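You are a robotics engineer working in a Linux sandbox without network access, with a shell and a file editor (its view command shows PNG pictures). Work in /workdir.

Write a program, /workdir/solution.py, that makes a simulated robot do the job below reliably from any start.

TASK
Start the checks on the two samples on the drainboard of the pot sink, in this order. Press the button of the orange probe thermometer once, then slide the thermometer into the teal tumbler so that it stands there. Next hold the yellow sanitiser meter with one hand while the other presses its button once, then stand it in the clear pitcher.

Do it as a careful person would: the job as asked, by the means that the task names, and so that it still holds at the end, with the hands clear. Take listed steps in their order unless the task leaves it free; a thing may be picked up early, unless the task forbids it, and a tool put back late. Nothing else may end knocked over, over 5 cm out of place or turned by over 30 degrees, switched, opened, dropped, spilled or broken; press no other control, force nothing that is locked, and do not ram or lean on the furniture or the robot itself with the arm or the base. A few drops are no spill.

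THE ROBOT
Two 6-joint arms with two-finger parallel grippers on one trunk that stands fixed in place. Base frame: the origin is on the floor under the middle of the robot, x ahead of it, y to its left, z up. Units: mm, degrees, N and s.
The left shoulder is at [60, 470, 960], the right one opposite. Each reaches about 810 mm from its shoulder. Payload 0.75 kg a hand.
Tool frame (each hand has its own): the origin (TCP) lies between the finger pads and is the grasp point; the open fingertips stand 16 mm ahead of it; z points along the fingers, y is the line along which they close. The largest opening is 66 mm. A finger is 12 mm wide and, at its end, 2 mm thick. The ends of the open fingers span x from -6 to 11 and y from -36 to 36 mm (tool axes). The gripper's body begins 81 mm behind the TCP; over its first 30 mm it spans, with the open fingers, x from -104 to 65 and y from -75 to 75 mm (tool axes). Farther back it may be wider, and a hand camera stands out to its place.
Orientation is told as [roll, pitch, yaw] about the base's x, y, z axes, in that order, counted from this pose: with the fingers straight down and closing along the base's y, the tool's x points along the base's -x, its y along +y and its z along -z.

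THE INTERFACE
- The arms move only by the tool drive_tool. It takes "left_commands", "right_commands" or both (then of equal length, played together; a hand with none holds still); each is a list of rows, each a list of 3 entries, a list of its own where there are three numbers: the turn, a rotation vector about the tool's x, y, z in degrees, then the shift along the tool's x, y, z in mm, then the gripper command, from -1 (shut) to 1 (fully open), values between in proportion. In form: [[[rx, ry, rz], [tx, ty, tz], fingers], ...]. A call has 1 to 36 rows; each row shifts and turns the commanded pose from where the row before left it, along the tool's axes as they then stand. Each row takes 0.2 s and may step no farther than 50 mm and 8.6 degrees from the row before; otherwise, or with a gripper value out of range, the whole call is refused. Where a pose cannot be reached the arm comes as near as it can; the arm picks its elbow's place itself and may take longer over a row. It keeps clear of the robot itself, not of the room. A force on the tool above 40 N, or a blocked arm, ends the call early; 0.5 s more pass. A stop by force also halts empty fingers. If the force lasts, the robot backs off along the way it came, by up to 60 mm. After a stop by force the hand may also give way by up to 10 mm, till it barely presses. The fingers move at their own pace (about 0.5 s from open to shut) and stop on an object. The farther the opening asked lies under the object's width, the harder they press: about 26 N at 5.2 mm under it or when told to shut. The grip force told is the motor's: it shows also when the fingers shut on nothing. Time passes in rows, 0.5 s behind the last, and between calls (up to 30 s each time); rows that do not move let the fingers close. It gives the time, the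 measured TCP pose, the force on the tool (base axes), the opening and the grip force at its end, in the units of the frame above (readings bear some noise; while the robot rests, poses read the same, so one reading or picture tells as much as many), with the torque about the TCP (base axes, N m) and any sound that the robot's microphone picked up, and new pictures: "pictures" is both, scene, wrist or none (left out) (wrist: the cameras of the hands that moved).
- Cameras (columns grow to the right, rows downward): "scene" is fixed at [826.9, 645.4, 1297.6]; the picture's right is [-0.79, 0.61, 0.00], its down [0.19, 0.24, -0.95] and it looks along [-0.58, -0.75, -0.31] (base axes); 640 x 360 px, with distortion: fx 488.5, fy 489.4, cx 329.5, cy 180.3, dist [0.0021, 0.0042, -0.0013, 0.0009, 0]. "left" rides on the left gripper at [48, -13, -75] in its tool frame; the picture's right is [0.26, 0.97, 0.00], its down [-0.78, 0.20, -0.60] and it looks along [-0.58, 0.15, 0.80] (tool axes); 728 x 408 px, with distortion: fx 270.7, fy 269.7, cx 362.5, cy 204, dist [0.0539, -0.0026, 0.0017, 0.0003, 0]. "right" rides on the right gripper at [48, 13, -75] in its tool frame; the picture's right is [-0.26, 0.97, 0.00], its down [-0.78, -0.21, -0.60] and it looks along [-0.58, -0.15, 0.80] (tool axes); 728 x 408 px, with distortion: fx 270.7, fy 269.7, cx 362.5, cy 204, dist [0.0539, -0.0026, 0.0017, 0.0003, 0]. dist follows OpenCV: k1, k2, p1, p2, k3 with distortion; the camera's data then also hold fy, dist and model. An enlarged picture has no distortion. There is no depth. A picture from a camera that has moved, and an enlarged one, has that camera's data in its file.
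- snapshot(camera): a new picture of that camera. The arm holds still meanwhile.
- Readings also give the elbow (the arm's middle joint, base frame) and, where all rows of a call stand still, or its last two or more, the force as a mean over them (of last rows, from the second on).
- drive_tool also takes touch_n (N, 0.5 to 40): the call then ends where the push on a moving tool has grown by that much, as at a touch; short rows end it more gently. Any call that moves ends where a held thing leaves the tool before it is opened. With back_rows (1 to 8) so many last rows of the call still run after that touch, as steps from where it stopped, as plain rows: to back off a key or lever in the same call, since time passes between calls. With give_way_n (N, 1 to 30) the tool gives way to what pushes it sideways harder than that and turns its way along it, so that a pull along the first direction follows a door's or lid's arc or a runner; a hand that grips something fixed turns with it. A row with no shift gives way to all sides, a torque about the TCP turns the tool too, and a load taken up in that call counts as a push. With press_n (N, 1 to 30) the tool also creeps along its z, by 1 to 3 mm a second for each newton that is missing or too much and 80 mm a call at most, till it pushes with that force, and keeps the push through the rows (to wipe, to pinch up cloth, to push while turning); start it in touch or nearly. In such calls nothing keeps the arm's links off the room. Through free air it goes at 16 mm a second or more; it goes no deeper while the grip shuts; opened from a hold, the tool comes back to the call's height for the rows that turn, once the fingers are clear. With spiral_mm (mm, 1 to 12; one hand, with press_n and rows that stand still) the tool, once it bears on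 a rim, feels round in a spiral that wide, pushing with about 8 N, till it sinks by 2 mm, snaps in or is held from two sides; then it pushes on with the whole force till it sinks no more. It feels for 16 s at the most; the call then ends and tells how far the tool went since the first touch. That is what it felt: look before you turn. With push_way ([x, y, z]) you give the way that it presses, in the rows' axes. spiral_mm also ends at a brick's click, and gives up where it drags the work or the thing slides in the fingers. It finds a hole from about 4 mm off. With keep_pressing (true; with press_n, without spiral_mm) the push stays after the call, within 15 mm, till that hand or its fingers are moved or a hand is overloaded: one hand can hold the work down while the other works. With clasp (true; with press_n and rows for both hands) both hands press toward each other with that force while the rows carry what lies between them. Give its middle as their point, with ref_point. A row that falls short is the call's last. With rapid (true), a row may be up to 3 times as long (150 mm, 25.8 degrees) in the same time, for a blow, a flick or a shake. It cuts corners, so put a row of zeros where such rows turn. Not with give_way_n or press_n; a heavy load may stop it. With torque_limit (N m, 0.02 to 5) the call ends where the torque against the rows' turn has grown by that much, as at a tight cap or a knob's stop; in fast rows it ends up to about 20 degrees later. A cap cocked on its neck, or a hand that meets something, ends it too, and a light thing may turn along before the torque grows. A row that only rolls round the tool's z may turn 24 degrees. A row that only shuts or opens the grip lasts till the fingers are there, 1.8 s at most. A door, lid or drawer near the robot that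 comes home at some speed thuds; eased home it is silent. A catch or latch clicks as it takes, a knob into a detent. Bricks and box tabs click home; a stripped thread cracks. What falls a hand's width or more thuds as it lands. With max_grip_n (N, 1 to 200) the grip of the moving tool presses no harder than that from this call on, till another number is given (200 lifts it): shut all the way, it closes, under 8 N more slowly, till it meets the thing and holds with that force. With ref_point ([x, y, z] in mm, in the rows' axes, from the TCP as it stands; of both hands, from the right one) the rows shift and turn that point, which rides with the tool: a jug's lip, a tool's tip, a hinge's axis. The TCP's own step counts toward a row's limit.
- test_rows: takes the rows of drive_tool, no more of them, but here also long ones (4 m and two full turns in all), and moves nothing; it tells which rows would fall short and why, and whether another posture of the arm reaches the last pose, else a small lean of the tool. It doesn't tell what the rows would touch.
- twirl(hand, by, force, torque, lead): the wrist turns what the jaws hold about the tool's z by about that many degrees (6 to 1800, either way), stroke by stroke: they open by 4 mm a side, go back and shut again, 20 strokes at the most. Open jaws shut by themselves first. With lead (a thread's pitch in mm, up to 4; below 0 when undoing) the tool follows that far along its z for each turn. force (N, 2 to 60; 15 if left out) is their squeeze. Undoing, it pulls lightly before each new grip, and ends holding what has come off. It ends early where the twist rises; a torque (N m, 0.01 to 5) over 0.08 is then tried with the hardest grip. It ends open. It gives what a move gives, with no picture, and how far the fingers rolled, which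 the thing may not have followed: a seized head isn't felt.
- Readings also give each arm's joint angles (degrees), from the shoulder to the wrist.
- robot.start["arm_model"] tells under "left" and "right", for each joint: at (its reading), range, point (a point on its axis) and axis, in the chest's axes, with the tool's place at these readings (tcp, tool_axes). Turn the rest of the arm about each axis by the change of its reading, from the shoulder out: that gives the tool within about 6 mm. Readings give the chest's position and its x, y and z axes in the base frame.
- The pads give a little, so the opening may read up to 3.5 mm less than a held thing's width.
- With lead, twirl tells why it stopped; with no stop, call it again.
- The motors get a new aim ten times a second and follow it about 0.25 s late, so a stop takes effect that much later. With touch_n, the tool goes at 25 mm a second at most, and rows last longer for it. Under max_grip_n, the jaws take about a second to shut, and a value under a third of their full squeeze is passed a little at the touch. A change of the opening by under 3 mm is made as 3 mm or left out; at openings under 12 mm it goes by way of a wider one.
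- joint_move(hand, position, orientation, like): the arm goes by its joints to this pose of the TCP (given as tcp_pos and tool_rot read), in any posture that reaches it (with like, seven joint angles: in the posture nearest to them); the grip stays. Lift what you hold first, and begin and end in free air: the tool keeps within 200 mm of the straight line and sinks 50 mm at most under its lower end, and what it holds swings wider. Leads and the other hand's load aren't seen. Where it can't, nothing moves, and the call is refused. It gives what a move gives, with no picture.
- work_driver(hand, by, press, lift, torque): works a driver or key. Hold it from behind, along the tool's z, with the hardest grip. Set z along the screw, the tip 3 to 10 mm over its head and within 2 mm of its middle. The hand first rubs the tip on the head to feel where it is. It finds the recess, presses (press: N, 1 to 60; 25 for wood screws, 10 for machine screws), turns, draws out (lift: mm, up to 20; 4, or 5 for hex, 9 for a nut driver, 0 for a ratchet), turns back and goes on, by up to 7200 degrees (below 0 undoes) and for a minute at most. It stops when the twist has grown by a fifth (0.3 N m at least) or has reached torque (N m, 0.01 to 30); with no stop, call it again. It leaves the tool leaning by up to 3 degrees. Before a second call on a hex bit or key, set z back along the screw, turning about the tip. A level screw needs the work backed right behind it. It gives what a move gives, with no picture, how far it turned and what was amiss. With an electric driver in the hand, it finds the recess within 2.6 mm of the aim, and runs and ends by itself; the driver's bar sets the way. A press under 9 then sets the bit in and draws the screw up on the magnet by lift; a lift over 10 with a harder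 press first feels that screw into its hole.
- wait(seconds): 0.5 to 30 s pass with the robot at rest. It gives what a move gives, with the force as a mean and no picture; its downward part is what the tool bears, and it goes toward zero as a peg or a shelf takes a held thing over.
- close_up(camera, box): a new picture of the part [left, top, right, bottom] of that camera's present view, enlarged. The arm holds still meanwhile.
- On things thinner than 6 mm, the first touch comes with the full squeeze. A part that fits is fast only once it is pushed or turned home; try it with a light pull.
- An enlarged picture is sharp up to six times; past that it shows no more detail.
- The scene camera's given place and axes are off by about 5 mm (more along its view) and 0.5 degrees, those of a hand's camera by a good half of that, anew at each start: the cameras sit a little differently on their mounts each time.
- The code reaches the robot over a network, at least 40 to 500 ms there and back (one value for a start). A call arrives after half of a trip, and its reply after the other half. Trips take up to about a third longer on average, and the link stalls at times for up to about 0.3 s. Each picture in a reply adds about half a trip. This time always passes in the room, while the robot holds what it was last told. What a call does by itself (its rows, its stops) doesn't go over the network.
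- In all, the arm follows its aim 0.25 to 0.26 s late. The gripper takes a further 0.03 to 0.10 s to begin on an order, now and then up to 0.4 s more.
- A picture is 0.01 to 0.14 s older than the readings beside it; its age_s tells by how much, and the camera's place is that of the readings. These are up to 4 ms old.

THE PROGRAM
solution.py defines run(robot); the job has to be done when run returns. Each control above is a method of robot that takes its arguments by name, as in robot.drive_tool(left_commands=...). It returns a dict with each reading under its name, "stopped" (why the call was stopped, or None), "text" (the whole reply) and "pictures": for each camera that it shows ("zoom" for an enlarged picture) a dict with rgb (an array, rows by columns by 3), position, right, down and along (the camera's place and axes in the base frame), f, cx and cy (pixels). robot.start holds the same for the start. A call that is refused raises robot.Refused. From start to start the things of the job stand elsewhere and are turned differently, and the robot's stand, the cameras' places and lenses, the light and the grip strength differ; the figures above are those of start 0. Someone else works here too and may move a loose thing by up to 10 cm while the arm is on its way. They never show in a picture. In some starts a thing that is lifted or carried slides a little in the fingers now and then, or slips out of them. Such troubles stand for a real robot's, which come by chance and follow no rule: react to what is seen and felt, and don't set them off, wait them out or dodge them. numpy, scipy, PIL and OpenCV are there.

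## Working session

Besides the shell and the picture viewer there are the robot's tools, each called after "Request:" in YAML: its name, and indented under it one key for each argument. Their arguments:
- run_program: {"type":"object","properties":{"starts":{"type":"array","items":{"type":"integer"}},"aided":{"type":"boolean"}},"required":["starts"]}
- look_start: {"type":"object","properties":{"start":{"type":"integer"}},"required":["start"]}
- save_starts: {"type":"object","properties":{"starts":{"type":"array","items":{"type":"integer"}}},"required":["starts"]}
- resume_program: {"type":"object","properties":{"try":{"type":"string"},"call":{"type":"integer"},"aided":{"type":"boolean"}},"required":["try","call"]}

Start 0 reads:
clock: 0.0
left_tcp_pos: [278.8, 82.7, 1082.0]
left_tool_rot: [0.7, 0.4, 0.0]
left_force: [0.2, 0.7, 0.8]
left_wrist_torque: [-0.02, -0.03, 0.01]
left_gripper_width: 66.0
left_gripper_force: 0.1
left_joint angles: [60.6, 18.8, 0.0, 60.2, 0.0, 101.8, 60.5]
left_elbow: [135.0, 337.1, 1225.1]
right_tcp_pos: [332.8, -251.9, 1084.5]
right_tool_rot: [-0.5, 0.6, 0.2]
right_force: [0.8, 0.3, 1.3]
right_wrist_torque: [-0.03, 0.07, -0.02]
right_gripper_width: 66.0
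right_gripper_force: 0.0
right_joint angles: [38.6, -1.3, 0.0, 86.9, 0.1, 95.2, 38.3]
right_elbow: [101.0, -436.9, 1261.0]
chest position: [0.1, -0.0, 960.1]
chest axes: [[1.0, 0.0, 0.0], [0.0, 1.0, 0.0], [0.0, 0.0, 1.0]]
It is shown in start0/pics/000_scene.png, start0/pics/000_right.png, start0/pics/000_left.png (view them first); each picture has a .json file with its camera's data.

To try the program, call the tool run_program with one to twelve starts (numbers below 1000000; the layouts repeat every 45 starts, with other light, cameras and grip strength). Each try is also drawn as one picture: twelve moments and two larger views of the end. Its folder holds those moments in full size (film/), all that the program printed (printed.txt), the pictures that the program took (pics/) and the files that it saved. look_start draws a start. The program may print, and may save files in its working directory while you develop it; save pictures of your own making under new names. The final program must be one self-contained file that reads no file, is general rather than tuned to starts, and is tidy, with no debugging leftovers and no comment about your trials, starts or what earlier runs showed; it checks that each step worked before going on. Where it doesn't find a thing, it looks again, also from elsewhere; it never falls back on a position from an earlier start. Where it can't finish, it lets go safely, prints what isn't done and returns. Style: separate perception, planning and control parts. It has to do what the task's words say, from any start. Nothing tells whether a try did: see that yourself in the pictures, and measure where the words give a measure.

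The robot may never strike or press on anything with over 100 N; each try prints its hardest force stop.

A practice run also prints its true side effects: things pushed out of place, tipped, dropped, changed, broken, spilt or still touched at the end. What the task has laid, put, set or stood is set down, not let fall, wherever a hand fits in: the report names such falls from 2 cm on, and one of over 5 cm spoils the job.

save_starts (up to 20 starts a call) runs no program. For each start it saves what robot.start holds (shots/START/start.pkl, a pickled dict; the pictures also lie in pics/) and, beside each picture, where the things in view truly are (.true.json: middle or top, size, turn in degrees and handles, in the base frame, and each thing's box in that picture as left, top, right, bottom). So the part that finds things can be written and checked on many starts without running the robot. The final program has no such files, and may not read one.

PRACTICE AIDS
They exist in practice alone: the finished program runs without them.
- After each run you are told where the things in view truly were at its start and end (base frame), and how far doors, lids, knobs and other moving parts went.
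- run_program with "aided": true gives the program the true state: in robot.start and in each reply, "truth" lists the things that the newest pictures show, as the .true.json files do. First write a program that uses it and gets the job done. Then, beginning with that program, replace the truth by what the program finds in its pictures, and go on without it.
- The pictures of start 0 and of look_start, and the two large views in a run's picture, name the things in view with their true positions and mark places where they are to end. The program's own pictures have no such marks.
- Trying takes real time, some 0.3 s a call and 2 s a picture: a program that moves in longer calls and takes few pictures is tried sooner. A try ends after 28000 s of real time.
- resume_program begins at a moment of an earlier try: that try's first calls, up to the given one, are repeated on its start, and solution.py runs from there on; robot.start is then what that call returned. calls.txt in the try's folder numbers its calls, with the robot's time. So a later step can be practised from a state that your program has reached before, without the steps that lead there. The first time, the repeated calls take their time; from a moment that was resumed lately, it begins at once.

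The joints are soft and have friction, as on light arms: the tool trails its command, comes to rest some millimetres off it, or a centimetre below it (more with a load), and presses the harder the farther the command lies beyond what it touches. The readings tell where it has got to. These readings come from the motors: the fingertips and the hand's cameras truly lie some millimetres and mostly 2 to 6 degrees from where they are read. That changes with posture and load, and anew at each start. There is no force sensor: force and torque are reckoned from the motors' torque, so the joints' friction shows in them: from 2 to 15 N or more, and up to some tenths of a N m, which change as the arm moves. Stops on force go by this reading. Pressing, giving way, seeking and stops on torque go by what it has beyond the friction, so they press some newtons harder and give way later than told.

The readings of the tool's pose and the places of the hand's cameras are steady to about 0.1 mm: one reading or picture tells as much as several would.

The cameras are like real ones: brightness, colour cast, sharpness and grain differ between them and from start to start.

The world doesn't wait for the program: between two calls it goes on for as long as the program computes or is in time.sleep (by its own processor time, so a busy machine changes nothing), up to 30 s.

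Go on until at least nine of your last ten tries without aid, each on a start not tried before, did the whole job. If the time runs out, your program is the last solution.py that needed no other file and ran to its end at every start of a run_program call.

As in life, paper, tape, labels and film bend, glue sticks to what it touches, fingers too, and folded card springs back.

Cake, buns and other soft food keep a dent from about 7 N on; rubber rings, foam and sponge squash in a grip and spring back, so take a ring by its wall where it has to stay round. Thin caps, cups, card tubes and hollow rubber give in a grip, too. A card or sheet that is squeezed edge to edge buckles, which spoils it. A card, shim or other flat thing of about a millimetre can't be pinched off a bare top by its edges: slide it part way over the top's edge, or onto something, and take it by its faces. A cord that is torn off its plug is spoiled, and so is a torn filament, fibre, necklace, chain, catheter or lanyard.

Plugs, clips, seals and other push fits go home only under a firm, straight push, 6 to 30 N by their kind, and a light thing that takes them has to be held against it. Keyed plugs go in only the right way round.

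```bash
cd /workdir; ls -laR . | head -50; cat start0/pics/*.json; nproc; python3 -c "import cv2, scipy, numpy; print(cv2.__version__, scipy.__version__, numpy.__version__)"; pip list 2>/dev/null | head -50
```

```text
.:
total 16
drwxr-xr-x  4 agent agent 4096 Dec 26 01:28 .
drwxr-xr-x 22 root  root  4096 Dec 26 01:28 ..
drwxr-xr-x  2 agent agent 4096 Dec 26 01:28 pics
drwxr-xr-x  3 agent agent 4096 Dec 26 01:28 start0

./pics:
total 8
drwxr-xr-x 2 agent agent 4096 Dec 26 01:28 .
drwxr-xr-x 4 agent agent 4096 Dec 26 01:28 ..

./start0:
total 12
drwxr-xr-x 3 agent agent 4096 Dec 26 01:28 .
drwxr-xr-x 4 agent agent 4096 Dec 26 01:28 ..
drwxr-xr-x 2 agent agent 4096 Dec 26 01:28 pics

./start0/pics:
total 1036
drwxr-xr-x 2 agent agent   4096 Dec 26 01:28 .
drwxr-xr-x 3 agent agent   4096 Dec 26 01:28 ..
-rw-r--r-- 1 agent agent    272 Jan  1  1970 000_left.json
-rw-r--r-- 1 agent agent 335966 Jan  1  1970 000_left.png
-rw-r--r-- 1 agent agent    277 Jan  1  1970 000_right.json
-rw-r--r-- 1 agent agent 348304 Jan  1  1970 000_right.png
-rw-r--r-- 1 agent agent    274 Jan  1  1970 000_scene.json
-rw-r--r-- 1 agent agent 347211 Jan  1  1970 000_scene.png
{"position": [231.2, 70.3, 1157.7], "right": [-0.2537, 0.9672, 0.0154], "down": [0.7811, 0.1955, 0.5929], "along": [0.5705, 0.1624, -0.8051], "f": 270.7, "cx": 362.5, "cy": 204.0, "fy": 269.7, "dist": [0.0539, -0.0026, 0.0017, 0.0003, 0], "model": "radial", "age_s": 0.08}{"position": [285.8, -239.7, 1159.5], "right": [0.2539, 0.9672, -0.0105], "down": [0.7836, -0.1993, 0.5885], "along": [0.5671, -0.1576, -0.8084], "f": 270.7, "cx": 362.5, "cy": 204.0, "fy": 269.7, "dist": [0.0539, -0.0026, 0.0017, 0.0003, 0], "model": "radial", "age_s": 0.089}{"position": [826.9, 645.4, 1297.6], "right": [-0.7934, 0.6088, 0.0], "down": [0.1878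, 0.2448, -0.9512], "along": [-0.5791, -0.7547, -0.3085], "f": 488.5, "cx": 329.5, "cy": 180.3, "fy": 489.4, "dist": [0.0021, 0.0042, -0.0013, 0.0009, 0], "model": "radial", "age_s": 0.092}2
4.12.0 1.16.1 2.3.5
```

View /workdir/start0/pics/000_scene.png

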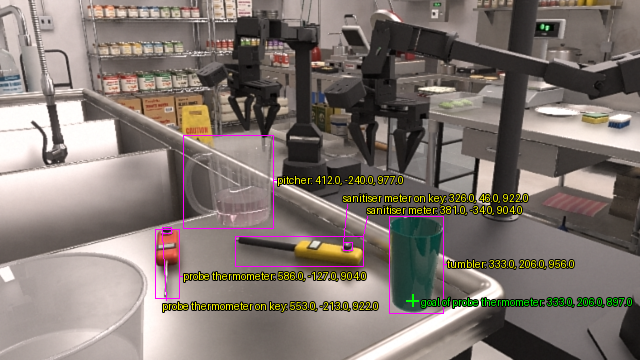

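View /workdir/start0/pics/000_right.png

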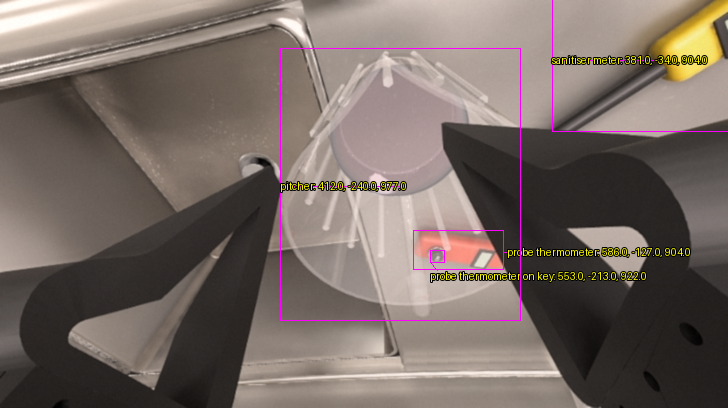

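View /workdir/start0/pics/000_left.png

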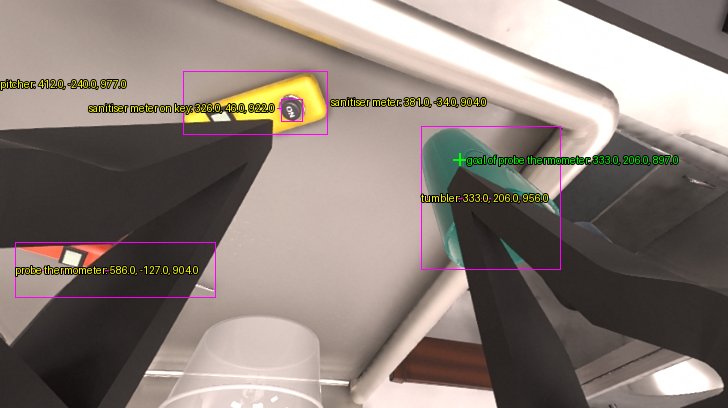

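Request:
save_starts:
  starts: [0,1,2,3,4,5,6,7,8,9,10,11,12,13,14,15,16,17,18,19]

```text
shots/0: start.pkl, pics/000_scene.true.json, pics/000_right.true.json, pics/000_left.true.json
shots/1: start.pkl, pics/000_scene.true.json, pics/000_right.true.json, pics/000_left.true.json
shots/2: start.pkl, pics/000_scene.true.json, pics/000_right.true.json, pics/000_left.true.json
shots/3: start.pkl, pics/000_scene.true.json, pics/000_right.true.json, pics/000_left.true.json
shots/4: start.pkl, pics/000_scene.true.json, pics/000_right.true.json, pics/000_left.true.json
shots/5: start.pkl, pics/000_scene.true.json, pics/000_right.true.json, pics/000_left.true.json
shots/6: start.pkl, pics/000_scene.true.json, pics/000_right.true.json, pics/000_left.true.json
shots/7: start.pkl, pics/000_scene.true.json, pics/000_right.true.json, pics/000_left.true.json
shots/8: start.pkl, pics/000_scene.true.json, pics/000_right.true.json, pics/000_left.true.json
shots/9: start.pkl, pics/000_scene.true.json, pics/000_right.true.json, pics/000_left.true.json
shots/10: start.pkl, pics/000_scene.true.json, pics/000_right.true.json, pics/000_left.true.json
shots/11: start.pkl, pics/000_scene.true.json, pics/000_right.true.json, pics/000_left.true.json
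shots/12: start.pkl, pics/000_scene.true.json, pics/000_right.true.json, pics/000_left.true.json
shots/13: start.pkl, pics/000_scene.true.json, pics/000_right.true.json, pics/000_left.true.json
shots/14: start.pkl, pics/000_scene.true.json, pics/000_right.true.json, pics/000_left.true.json
shots/15: start.pkl, pics/000_scene.true.json, pics/000_right.true.json, pics/000_left.true.json
shots/16: start.pkl, pics/000_scene.true.json, pics/000_right.true.json, pics/000_left.true.json
shots/17: start.pkl, pics/000_scene.true.json, pics/000_right.true.json, pics/000_left.true.json
shots/18: start.pkl, pics/000_scene.true.json, pics/000_right.true.json, pics/000_left.true.json
shots/19: start.pkl, pics/000_scene.true.json, pics/000_right.true.json, pics/000_left.true.json
```

```bash
cd /workdir; ls -R shots/0; cat shots/0/pics/000_scene.true.json; echo; cat shots/0/pics/000_left.true.json; python3 -c "
import pickle,numpy as np
d=pickle.load(open('shots/0/start.pkl','rb'))
def show(d,i=0):
    for k,v in d.items():
        if isinstance(v,dict): print(' '*i,k); show(v,i+2)
        elif isinstance(v,np.ndarray): print(' '*i,k,v.shape,v.dtype)
        else: print(' '*i,k,repr(v))
show(d)
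"
```

```text
shots/0:
pics
start.pkl

shots/0/pics:
000_left.json
000_left.png
000_left.true.json
000_right.json
000_right.png
000_right.true.json
000_scene.json
000_scene.png
000_scene.true.json
{"time_s": 0.0, "things": [{"name": "probe thermometer on key", "centre": [553.0, -213.0, 922.0], "moves": "slides", "axis": [0.0, 0.0, -1.0], "now": -0.0, "shut_open": [0.0, 4.0], "box": [162, 227, 171, 233]}, {"name": "probe thermometer", "centre": [586.0, -127.0, 904.0], "size": [38.0, 235.0, 22.0], "yaw": 159.0, "tilt": 0, "foot_top_z": [893.0, 915.0], "box": [155, 229, 179, 298]}, {"name": "teal cup", "top": [333.0, 206.0, 897.0], "size": [39.0, 39.0], "yaw": 26.0}, {"name": "sanitiser meter", "centre": [381.0, -34.0, 904.0], "size": [38.0, 243.0, 22.0], "yaw": 35.0, "tilt": 0, "foot_top_z": [893.0, 915.0], "box": [235, 236, 363, 266]}, {"name": "sanitiser meter on key", "centre": [326.0, 46.0, 922.0], "moves": "slides", "axis": [0.0, 0.0, -1.0], "now": -0.0, "shut_open": [0.0, 4.0], "box": [343, 242, 352, 250]}, {"name": "pitcher", "centre": [412.0, -240.0, 977.0], "size": [192.0, 128.0, 167.0], "yaw": 0.0, "tilt": 0, "foot_top_z": [893.0, 1060.0], "box": [183, 135, 273, 228]}, {"name": "tumbler", "centre": [333.0, 206.0, 956.0], "size": [76.0, 76.0, 125.0], "yaw": 26.0, "tilt": 0, "foot_top_z": [893.0, 1018.0], "box": [389, 216, 443, 313]}]}
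{"time_s": 0.0, "things": [{"name": "probe thermometer on key", "centre": [553.0, -213.0, 922.0], "moves": "slides", "axis": [0.0, 0.0, -1.0], "now": -0.0, "shut_open": [0.0, 4.0]}, {"name": "probe thermometer", "centre": [586.0, -127.0, 904.0], "size": [38.0, 235.0, 22.0], "yaw": 159.0, "tilt": 0, "foot_top_z": [893.0, 915.0], "box": [15, 242, 215, 297]}, {"name": "teal cup", "top": [333.0, 206.0, 897.0], "size": [39.0, 39.0], "yaw": 26.0}, {"name": "sanitiser meter", "centre": [381.0, -34.0, 904.0], "size": [38.0, 243.0, 22.0], "yaw": 35.0, "tilt": 0, "foot_top_z": [893.0, 915.0], "box": [183, 71, 327, 134]}, {"name": "sanitiser meter on key", "centre": [326.0, 46.0, 922.0], "moves": "slides", "axis": [0.0, 0.0, -1.0], "now": -0.0, "shut_open": [0.0, 4.0], "box": [281, 99, 302, 121]}, {"name": "pitcher", "centre": [412.0, -240.0, 977.0], "size": [192.0, 128.0, 167.0], "yaw": 0.0, "tilt": 0, "foot_top_z": [893.0, 1060.0], "box": [-28, 67, -21, 106]}, {"name": "tumbler", "centre": [333.0, 206.0, 956.0], "size": [76.0, 76.0, 125.0], "yaw": 26.0, "tilt": 0, "foot_top_z": [893.0, 1018.0], "box": [421, 126, 560, 269]}]} stopped None
 text 'clock: 0.0\nleft_tcp_pos: [278.8, 82.7, 1082.0]\nleft_tool_rot: [0.7, 0.4, 0.0]\nleft_force: [0.2, 0.7, 0.8]\nleft_wrist_torque: [-0.02, -0.03, 0.01]\nleft_gripper_width: 66.0\nleft_gripper_force: 0.1\nleft_joint angles: [60.6, 18.8, 0.0, 60.2, 0.0, 101.8, 60.5]\nleft_elbow: [135.0, 337.1, 1225.1]\nright_tcp_pos: [332.8, -251.9, 1084.5]\nright_tool_rot: [-0.5, 0.6, 0.2]\nright_force: [0.8, 0.3, 1.3]\nright_wrist_torque: [-0.03, 0.07, -0.02]\nright_gripper_width: 66.0\nright_gripper_force: 0.0\nright_joint angles: [38.6, -1.3, 0.0, 86.9, 0.1, 95.2, 38.3]\nright_elbow: [101.0, -436.9, 1261.0]\nchest position: [0.1, -0.0, 960.1]\nchest axes: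 [[1.0, 0.0, 0.0], [0.0, 1.0, 0.0], [0.0, 0.0, 1.0]]'
 clock 0.0
 left_tcp_pos [278.8, 82.7, 1082.0]
 left_tool_rot [0.7, 0.4, 0.0]
 left_force [0.2, 0.7, 0.8]
 left_wrist_torque [-0.02, -0.03, 0.01]
 left_gripper_width 66.0
 left_gripper_force 0.1
 left_joint angles [60.6, 18.8, 0.0, 60.2, 0.0, 101.8, 60.5]
 left_elbow [135.0, 337.1, 1225.1]
 right_tcp_pos [332.8, -251.9, 1084.5]
 right_tool_rot [-0.5, 0.6, 0.2]
 right_force [0.8, 0.3, 1.3]
 right_wrist_torque [-0.03, 0.07, -0.02]
 right_gripper_width 66.0
 right_gripper_force 0.0
 right_joint angles [38.6, -1.3, 0.0, 86.9, 0.1, 95.2, 38.3]
 right_elbow [101.0, -436.9, 1261.0]
 chest position [0.1, -0.0, 960.1]
 chest axes [[1.0, 0.0, 0.0], [0.0, 1.0, 0.0], [0.0, 0.0, 1.0]]
 pictures
   scene
     position (3,) float64
     right (3,) float64
     down (3,) float64
     along (3,) float64
     f 488.5
     cx 329.5
     cy 180.3
     fy 489.4
     dist (5,) float64
     model 'radial'
     age_s 0.092
     rgb (360, 640, 3) uint8
   right
     position (3,) float64
     right (3,) float64
     down (3,) float64
     along (3,) float64
     f 270.7
     cx 362.5
     cy 204.0
     fy 269.7
     dist (5,) float64
     model 'radial'
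     age_s 0.089
     rgb (408, 728, 3) uint8
   left
     position (3,) float64
     right (3,) float64
     down (3,) float64
     along (3,) float64
     f 270.7
     cx 362.5
     cy 204.0
     fy 269.7
     dist (5,) float64
     model 'radial'
     age_s 0.08
     rgb (408, 728, 3) uint8
 arm_model
   left
     at [60.55, 18.8, 0.0, 60.24, 0.01, 101.82, 60.47]
     range [[-175.0, 175.0], [-104.0, 70.0], [0.0, 0.0], [2.0, 178.0], [-175.0, 175.0], [-105.0, 126.0], [-175.0, 175.0]]
     point [[60.0, 470.0, -48.0], [60.0, 470.0, 0.0], [60.0, 470.0, 0.0], [135.2, 336.7, 264.8], [231.8, 165.7, 302.8], [280.0, 80.2, 321.9], [279.2, 81.6, 217.1]]
     axis [[0.0, 0.0, -1.0], [0.8708, 0.4916, 0.0], [0.0, 0.0, 0.0], [0.8708, 0.4916, 0.0], [-0.4826, 0.8549, -0.1902], [0.8708, 0.4916, -0.0002], [0.0076, -0.013, 0.9999]]
     slides [False, False, False, False, False, False, False]
     tcp [278.6, 82.8, 122.1]
     tool_axes [[-1.0, 0.0006, 0.0068], [0.0007, 0.9999, 0.013], [-0.0068, 0.013, -0.9999]]
   right
     at [38.59, -1.27, 0.0, 86.88, 0.06, 95.2, 38.32]
     range [[-175.0, 175.0], [-104.0, 70.0], [0.0, 0.0], [2.0, 178.0], [-175.0, 175.0], [-105.0, 126.0], [-175.0, 175.0]]
     point [[60.0, -470.0, -48.1], [60.0, -470.0, 0.0], [60.0, -470.0, 0.0], [101.4, -437.0, 301.2], [257.2, -312.6, 316.5], [335.2, -250.4, 324.2], [333.9, -251.3, 219.5]]
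     axis [[0.0, 0.0, 1.0], [-0.6237, 0.7817, 0.0], [0.0, 0.0, 0.0], [-0.6237, 0.7817, 0.0], [0.7794, 0.6219, 0.0765], [-0.6238, 0.7816, 0.0011], [-0.0118, -0.008, -0.9999]]
     slides [False, False, False, False, False, False, False]
     tcp [332.9, -252.0, 124.5]
     tool_axes [[-0.9999, -0.0038, 0.0111], [-0.0039, 1.0, -0.008], [-0.011, -0.008, -0.9999]]
```

Request:
save_starts:
  starts: [20,21,22,23,24,25,26,27,28,29,30,31,32,33,34]

```text
shots/20: start.pkl, pics/000_scene.true.json, pics/000_right.true.json, pics/000_left.true.json
shots/21: start.pkl, pics/000_scene.true.json, pics/000_right.true.json, pics/000_left.true.json
shots/22: start.pkl, pics/000_scene.true.json, pics/000_right.true.json, pics/000_left.true.json
shots/23: start.pkl, pics/000_scene.true.json, pics/000_right.true.json, pics/000_left.true.json
shots/24: start.pkl, pics/000_scene.true.json, pics/000_right.true.json, pics/000_left.true.json
shots/25: start.pkl, pics/000_scene.true.json, pics/000_right.true.json, pics/000_left.true.json
shots/26: start.pkl, pics/000_scene.true.json, pics/000_right.true.json, pics/000_left.true.json
shots/27: start.pkl, pics/000_scene.true.json, pics/000_right.true.json, pics/000_left.true.json
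shots/28: start.pkl, pics/000_scene.true.json, pics/000_right.true.json, pics/000_left.true.json
shots/29: start.pkl, pics/000_scene.true.json, pics/000_right.true.json, pics/000_left.true.json
shots/30: start.pkl, pics/000_scene.true.json, pics/000_right.true.json, pics/000_left.true.json
shots/31: start.pkl, pics/000_scene.true.json, pics/000_right.true.json, pics/000_left.true.json
shots/32: start.pkl, pics/000_scene.true.json, pics/000_right.true.json, pics/000_left.true.json
shots/33: start.pkl, pics/000_scene.true.json, pics/000_right.true.json, pics/000_left.true.json
shots/34: start.pkl, pics/000_scene.true.json, pics/000_right.true.json, pics/000_left.true.json
```

```bash
cd /workdir; mkdir -p dev; cat > dev/summ.py <<'E'
import pickle,json,numpy as np,glob,cv2
for s in range(35):
    d=pickle.load(open(f'shots/{s}/start.pkl','rb'))
    T={}
    for c in ['scene','left','right']:
        for t in json.load(open(f'shots/{s}/pics/000_{c}.true.json'))['things']:
            T.setdefault(t['name'],t)
    def f(n):
        if n not in T: return n+':-'
        t=T[n]; return f"{[int(x) for x in t['centre']]} {[int(x) for x in t['size']]} y{int(t['yaw'])}"
    def k(n):
        return [int(x) for x in T[n]['centre']] if n in T else None
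    print(s,'TH',f('probe thermometer'),k('probe thermometer on key'),'| ME',f('sanitiser meter'),k('sanitiser meter on key'))
    print('    PI',f('pitcher'),'| TU',f('tumbler'), '| L',d['left_tcp_pos'],'R',d['right_tcp_pos'],'cam',d['pictures']['scene']['position'].round(), [n for n in T if n not in ('probe thermometer','probe thermometer on key','sanitiser meter','sanitiser meter on key','pitcher','tumbler','teal cup')])
for g in range(3):
    ims=[pickle.load(open(f'shots/{s}/start.pkl','rb'))['pictures']['scene']['rgb'].copy() for s in range(12*g,min(35,12*g+12))]
    for i,im in enumerate(ims): cv2.putText(im,str(12*g+i),(5,25),0,0.9,(255,255,0),2)
    while len(ims)<12: ims.append(ims[0]*0)
    M=np.vstack([np.hstack(ims[i*3:i*3+3]) for i in range(4)])
    cv2.imwrite(f'dev/scenes{g}.png',M[...,::-1])
E
python3 dev/summ.py
```

```text
0 TH [586, -127, 904] [38, 235, 22] y159 [553, -213, 922] | ME [381, -34, 904] [38, 243, 22] y35 [326, 46, 922]
    PI [412, -240, 977] [192, 128, 167] y0 | TU [333, 206, 956] [76, 76, 125] y26 | L [278.8, 82.7, 1082.0] R [332.8, -251.9, 1084.5] cam [ 827.  645. 1298.] []
1 TH [554, 166, 904] [38, 235, 22] y25 [514, 250, 922] | ME [423, 99, 904] [38, 243, 22] y178 [420, 3, 922]
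    PI [450, -115, 977] [192, 128, 167] y9 | TU [392, 332, 956] [76, 76, 125] y-180 | L [273.9, 225.4, 1156.3] R [287.4, -38.4, 1082.3] cam [ 908.  620. 1360.] ['pitcher sink']
2 TH [552, -202, 904] [38, 235, 22] y-86 [644, -196, 922] | ME [427, -33, 904] [38, 243, 22] y-67 [516, 4, 922]
    PI [412, -322, 977] [192, 128, 167] y0 | TU [441, 94, 956] [76, 76, 125] y101 | L [288.4, 31.0, 1081.6] R [301.7, -185.3, 1083.7] cam [ 862. -716. 1285.] []
3 TH [624, 141, 904] [38, 235, 22] y-23 [660, 226, 922] | ME [392, 63, 904] [38, 243, 22] y-132 [464, -1, 922]
    PI [636, -120, 977] [192, 128, 167] y34 | TU [478, 251, 956] [76, 76, 125] y-83 | L [306.7, 177.0, 1083.4] R [287.7, -38.9, 1082.1] cam [1145. -198. 1360.] []
4 TH [557, 53, 904] [38, 235, 22] y5 [548, 145, 922] | ME [361, 42, 904] [38, 243, 22] y143 [303, -35, 922]
    PI [412, -143, 977] [192, 128, 167] y0 | TU [471, 249, 956] [76, 76, 125] y-35 | L [305.8, 178.9, 1083.7] R [283.6, -61.3, 1081.9] cam [ 615.  708. 1324.] []
5 TH [585, 133, 904] [38, 235, 22] y-61 [666, 177, 922] | ME [401, 195, 904] [38, 243, 22] y164 [374, 102, 922]
    PI [587, -172, 977] [192, 128, 167] y-20 | TU [514, 294, 956] [76, 76, 125] y-5 | L [296.2, 194.3, 1133.1] R [289.3, -23.1, 1081.9] cam [ 711.  772. 1284.] []
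6 TH [525, 144, 904] [38, 235, 22] y26 [484, 227, 922] | ME [360, 119, 904] [38, 243, 22] y149 [310, 37, 922]
    PI [371, -80, 977] [192, 128, 167] y0 | TU [379, 321, 956] [76, 76, 125] y-90 | L [353.8, 297.3, 1084.0] R [290.0, -14.7, 1084.6] cam [ 681.  774. 1311.] ['round tub']
7 TH [565, 33, 904] [38, 235, 22] y6 [556, 125, 922] | ME [456, -23, 904] [38, 243, 22] y-17 [484, 70, 922]
    PI [412, -221, 977] [192, 128, 167] y0 | TU [367, 190, 956] [76, 76, 125] y123 | L [348.7, 232.4, 1083.5] R [279.4, -79.1, 1107.8] cam [ 715. -673. 1299.] []
8 TH [529, 125, 904] [38, 235, 22] y160 [498, 38, 922] | ME [412, 85, 904] [38, 243, 22] y-167 [434, -9, 922]
    PI [412, -115, 977] [192, 128, 167] y0 | TU [412, 333, 956] [76, 76, 125] y175 | L [345.1, 236.8, 1084.1] R [286.1, -48.2, 1082.2] cam [ 524.  857. 1279.] []
9 TH [509, -79, 904] [38, 235, 22] y-115 [593, -119, 922] | ME [338, -58, 904] [38, 243, 22] y180 [338, -155, 922]
    PI [377, -315, 977] [192, 128, 167] y-21 | TU [446, 103, 956] [76, 76, 125] y37 | L [285.2, 52.9, 1082.5] R [351.4, -226.1, 1084.0] cam [ 698.  534. 1347.] ['pitcher sink']
10 TH [555, 32, 904] [38, 235, 22] y-11 [572, 123, 922] | ME [433, 41, 904] [38, 243, 22] y180 [433, -55, 922]
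    PI [538, -228, 977] [192, 128, 167] y-8 | TU [471, 233, 956] [76, 76, 125] y118 | L [313.4, 732.6, 1070.5] R [263.3, -120.5, 1083.6] cam [ 391.  331. 2056.] ['glass rinser star']
11 TH [559, 24, 904] [38, 235, 22] y32 [510, 103, 922] | ME [412, 3, 904] [38, 243, 22] y12 [391, 97, 922]
    PI [412, -225, 977] [192, 128, 167] y0 | TU [366, 226, 956] [76, 76, 125] y86 | L [292.7, 200.2, 1144.3] R [277.3, -83.6, 1082.9] cam [ 798.  622. 1347.] []
12 TH [510, 131, 904] [38, 235, 22] y-142 [567, 58, 922] | ME [363, 21, 904] [38, 243, 22] y-3 [368, 118, 922]
    PI [365, -180, 977] [192, 128, 167] y0 | TU [338, 231, 956] [76, 76, 125] y-29 | L [352.6, 226.5, 1083.3] R [286.4, -47.0, 1082.4] cam [ 836. -541. 1386.] ['round tub']
13 TH [529, -3, 904] [38, 235, 22] y-149 [577, -82, 922] | ME [402, 8, 904] [38, 243, 22] y178 [399, -88, 922]
    PI [399, -207, 977] [192, 128, 167] y180 | TU [429, 228, 956] [76, 76, 125] y20 | L [269.1, 109.7, 1082.9] R [315.0, -161.2, 1083.7] cam [ 776.  615. 1337.] []
14 TH [596, -141, 904] [38, 235, 22] y18 [568, -53, 922] | ME [337, -17, 904] [38, 243, 22] y-16 [364, 76, 922]
    PI [364, -290, 977] [192, 128, 167] y148 | TU [472, 140, 956] [76, 76, 125] y-117 | L [270.5, 104.6, 1083.6] R [263.9, -119.7, 1104.7] cam [ 266. -198. 1841.] ['pitcher sink']
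15 TH [566, 108, 904] [38, 235, 22] y-5 [575, 200, 922] | ME [380, 74, 904] [38, 243, 22] y180 [380, -23, 922]
    PI [412, -148, 977] [192, 128, 167] y0 | TU [308, 120, 956] [76, 76, 125] y88 | L [292.4, 751.1, 1071.0] R [284.5, -58.1, 1082.5] cam [ 869. -464. 1338.] []
16 TH [482, 76, 904] [38, 235, 22] y13 [461, 166, 922] | ME [361, 118, 904] [38, 243, 22] y179 [360, 22, 922]
    PI [407, -188, 977] [192, 128, 167] y169 | TU [457, 277, 956] [76, 76, 125] y-164 | L [288.2, 207.0, 1111.3] R [278.5, -81.0, 1082.3] cam [ 183.  754. 1385.] []
17 TH [460, 210, 904] [38, 235, 22] y-2 [462, 302, 922] | ME [380, 118, 904] [38, 243, 22] y180 [380, 21, 922]
    PI [357, -153, 977] [192, 128, 167] y67 | TU [370, 276, 956] [76, 76, 125] y-90 | L [315.7, 274.8, 1108.4] R [288.2, -35.2, 1082.0] cam [ 540.  752. 1356.] []
18 TH [633, 172, 904] [38, 235, 22] y-44 [697, 239, 922] | ME [460, 192, 904] [38, 243, 22] y180 [460, 95, 922]
    PI [394, -52, 977] [192, 128, 167] y-85 | TU [356, 272, 956] [76, 76, 125] y-171 | L [416.3, 415.1, 1083.3] R [284.5, -56.9, 1081.9] cam [ 897. -832. 1506.] []
19 TH [538, 48, 904] [38, 235, 22] y-23 [574, 133, 922] | ME [430, 51, 904] [38, 243, 22] y180 [430, -45, 922]
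    PI [477, -165, 977] [192, 128, 167] y2 | TU [484, 248, 956] [76, 76, 125] y130 | L [312.6, 167.5, 1116.4] R [268.9, -109.3, 1115.0] cam [ 911.  562. 1251.] ['pitcher sink']
20 TH [595, 149, 904] [38, 235, 22] y-12 [615, 239, 922] | ME [399, 91, 904] [38, 243, 22] y180 [399, -5, 922]
    PI [415, -178, 977] [192, 128, 167] y18 | TU [443, 279, 956] [76, 76, 125] y80 | L [326.7, 261.5, 1116.3] R [276.9, -86.3, 1083.0] cam [ 629.  754. 1393.] []
21 TH [599, -72, 904] [38, 235, 22] y164 [574, -161, 922] | ME [460, -68, 904] [38, 243, 22] y156 [421, -157, 922]
    PI [412, -329, 977] [192, 128, 167] y0 | TU [423, 146, 956] [76, 76, 125] y-89 | L [287.1, 45.2, 1081.4] R [317.9, -272.5, 1138.8] cam [ 871.  548. 1286.] []
22 TH [504, 183, 904] [38, 235, 22] y-176 [510, 91, 922] | ME [430, 62, 904] [38, 243, 22] y180 [430, -35, 922]
    PI [578, -125, 977] [192, 128, 167] y-14 | TU [395, 276, 956] [76, 76, 125] y130 | L [304.1, 181.7, 1125.0] R [276.2, -89.2, 1116.7] cam [ 681.  782. 1290.] []
23 TH [565, -22, 904] [38, 235, 22] y145 [512, -97, 922] | ME [380, 54, 904] [38, 243, 22] y180 [380, -43, 922]
    PI [368, -154, 977] [192, 128, 167] y-176 | TU [308, 125, 956] [76, 76, 125] y-179 | L [282.9, 66.1, 1081.8] R [352.4, -225.3, 1083.9] cam [ 480.  730. 1308.] []
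24 TH [567, -122, 904] [38, 235, 22] y95 [475, -129, 922] | ME [409, 27, 904] [38, 243, 22] y-95 [505, 18, 922]
    PI [412, -245, 977] [192, 128, 167] y0 | TU [430, 239, 956] [76, 76, 125] y-154 | L [275.8, 91.4, 1083.2] R [349.0, -230.1, 1083.3] cam [ 776. -698. 1306.] ['pitcher sink']
25 TH [546, 136, 904] [38, 235, 22] y81 [455, 151, 922] | ME [383, 91, 904] [38, 243, 22] y180 [383, -5, 922]
    PI [415, -130, 977] [192, 128, 167] y0 | TU [463, 239, 956] [76, 76, 125] y76 | L [296.5, 194.3, 1132.7] R [286.0, -50.8, 1105.1] cam [ 347.   21. 1868.] []
26 TH [533, 223, 904] [38, 235, 22] y-13 [554, 313, 922] | ME [431, 142, 904] [38, 243, 22] y180 [431, 45, 922]
    PI pitcher:- | TU [424, 343, 956] [76, 76, 125] y13 | L [341.8, 346.4, 1148.5] R [300.7, -470.3, 1158.0] cam [ 566.  785. 1334.] []
27 TH [559, -78, 904] [38, 235, 22] y-134 [626, -142, 922] | ME [380, -133, 904] [38, 243, 22] y180 [380, -229, 922]
    PI [412, -354, 977] [192, 128, 167] y0 | TU [422, 134, 956] [76, 76, 125] y170 | L [288.2, 36.5, 1082.0] R [338.0, -332.6, 1084.4] cam [ 735.  622. 1329.] []
28 TH [602, 102, 904] [38, 235, 22] y94 [510, 96, 922] | ME [485, -28, 904] [38, 243, 22] y75 [392, -3, 922]
    PI [554, -188, 977] [192, 128, 167] y-20 | TU [522, 211, 956] [76, 76, 125] y-178 | L [301.9, 185.8, 1083.6] R [277.5, -83.4, 1082.7] cam [ 231. -694. 1352.] []
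29 TH [525, 103, 904] [38, 235, 22] y154 [484, 19, 922] | ME [355, -30, 904] [38, 243, 22] y147 [303, -111, 922]
    PI [412, -223, 977] [192, 128, 167] y0 | TU [353, 149, 956] [76, 76, 125] y-66 | L [345.3, 697.2, 1067.8] R [262.8, -121.7, 1127.1] cam [ 578.  334. 1987.] ['glass rinser star']
30 TH [542, 15, 904] [38, 235, 22] y174 [533, -77, 922] | ME [296, -29, 904] [38, 243, 22] y-177 [302, -125, 922]
    PI [412, -254, 977] [192, 128, 167] y0 | TU [390, 184, 956] [76, 76, 125] y-137 | L [279.1, 79.5, 1082.0] R [303.6, -182.1, 1084.0] cam [ 727.  571. 1303.] []
31 TH [642, 55, 904] [38, 235, 22] y0 [642, 147, 922] | ME [343, 130, 904] [38, 243, 22] y165 [317, 37, 922]
    PI [369, -132, 977] [192, 128, 167] y-2 | TU [511, 241, 956] [76, 76, 125] y-113 | L [313.2, 166.2, 1083.4] R [283.2, -61.7, 1082.3] cam [ 649.  748. 1371.] []
32 TH [531, 52, 904] [38, 235, 22] y120 [451, 5, 922] | ME [380, 111, 904] [38, 243, 22] y180 [380, 14, 922]
    PI [359, -132, 977] [192, 128, 167] y176 | TU [432, 335, 956] [76, 76, 125] y-37 | L [346.4, 234.8, 1083.5] R [277.9, -83.1, 1115.2] cam [ 656.  817. 1341.] []
33 TH [571, 21, 904] [38, 235, 22] y-10 [587, 112, 922] | ME [422, 50, 904] [38, 243, 22] y4 [415, 147, 922]
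    PI [388, -210, 977] [192, 128, 167] y-57 | TU [316, 221, 956] [76, 76, 125] y50 | L [304.1, 182.5, 1084.0] R [279.9, -74.4, 1082.8] cam [ 794.  629. 1229.] []
34 TH [594, 58, 904] [38, 235, 22] y-18 [623, 146, 922] | ME [397, 33, 904] [38, 243, 22] y-101 [492, 15, 922]
    PI [412, -142, 977] [192, 128, 167] y0 | TU [330, 261, 956] [76, 76, 125] y-162 | L [288.8, 754.1, 1068.8] R [279.9, -76.7, 1110.7] cam [ 603.  244. 2011.] []
```

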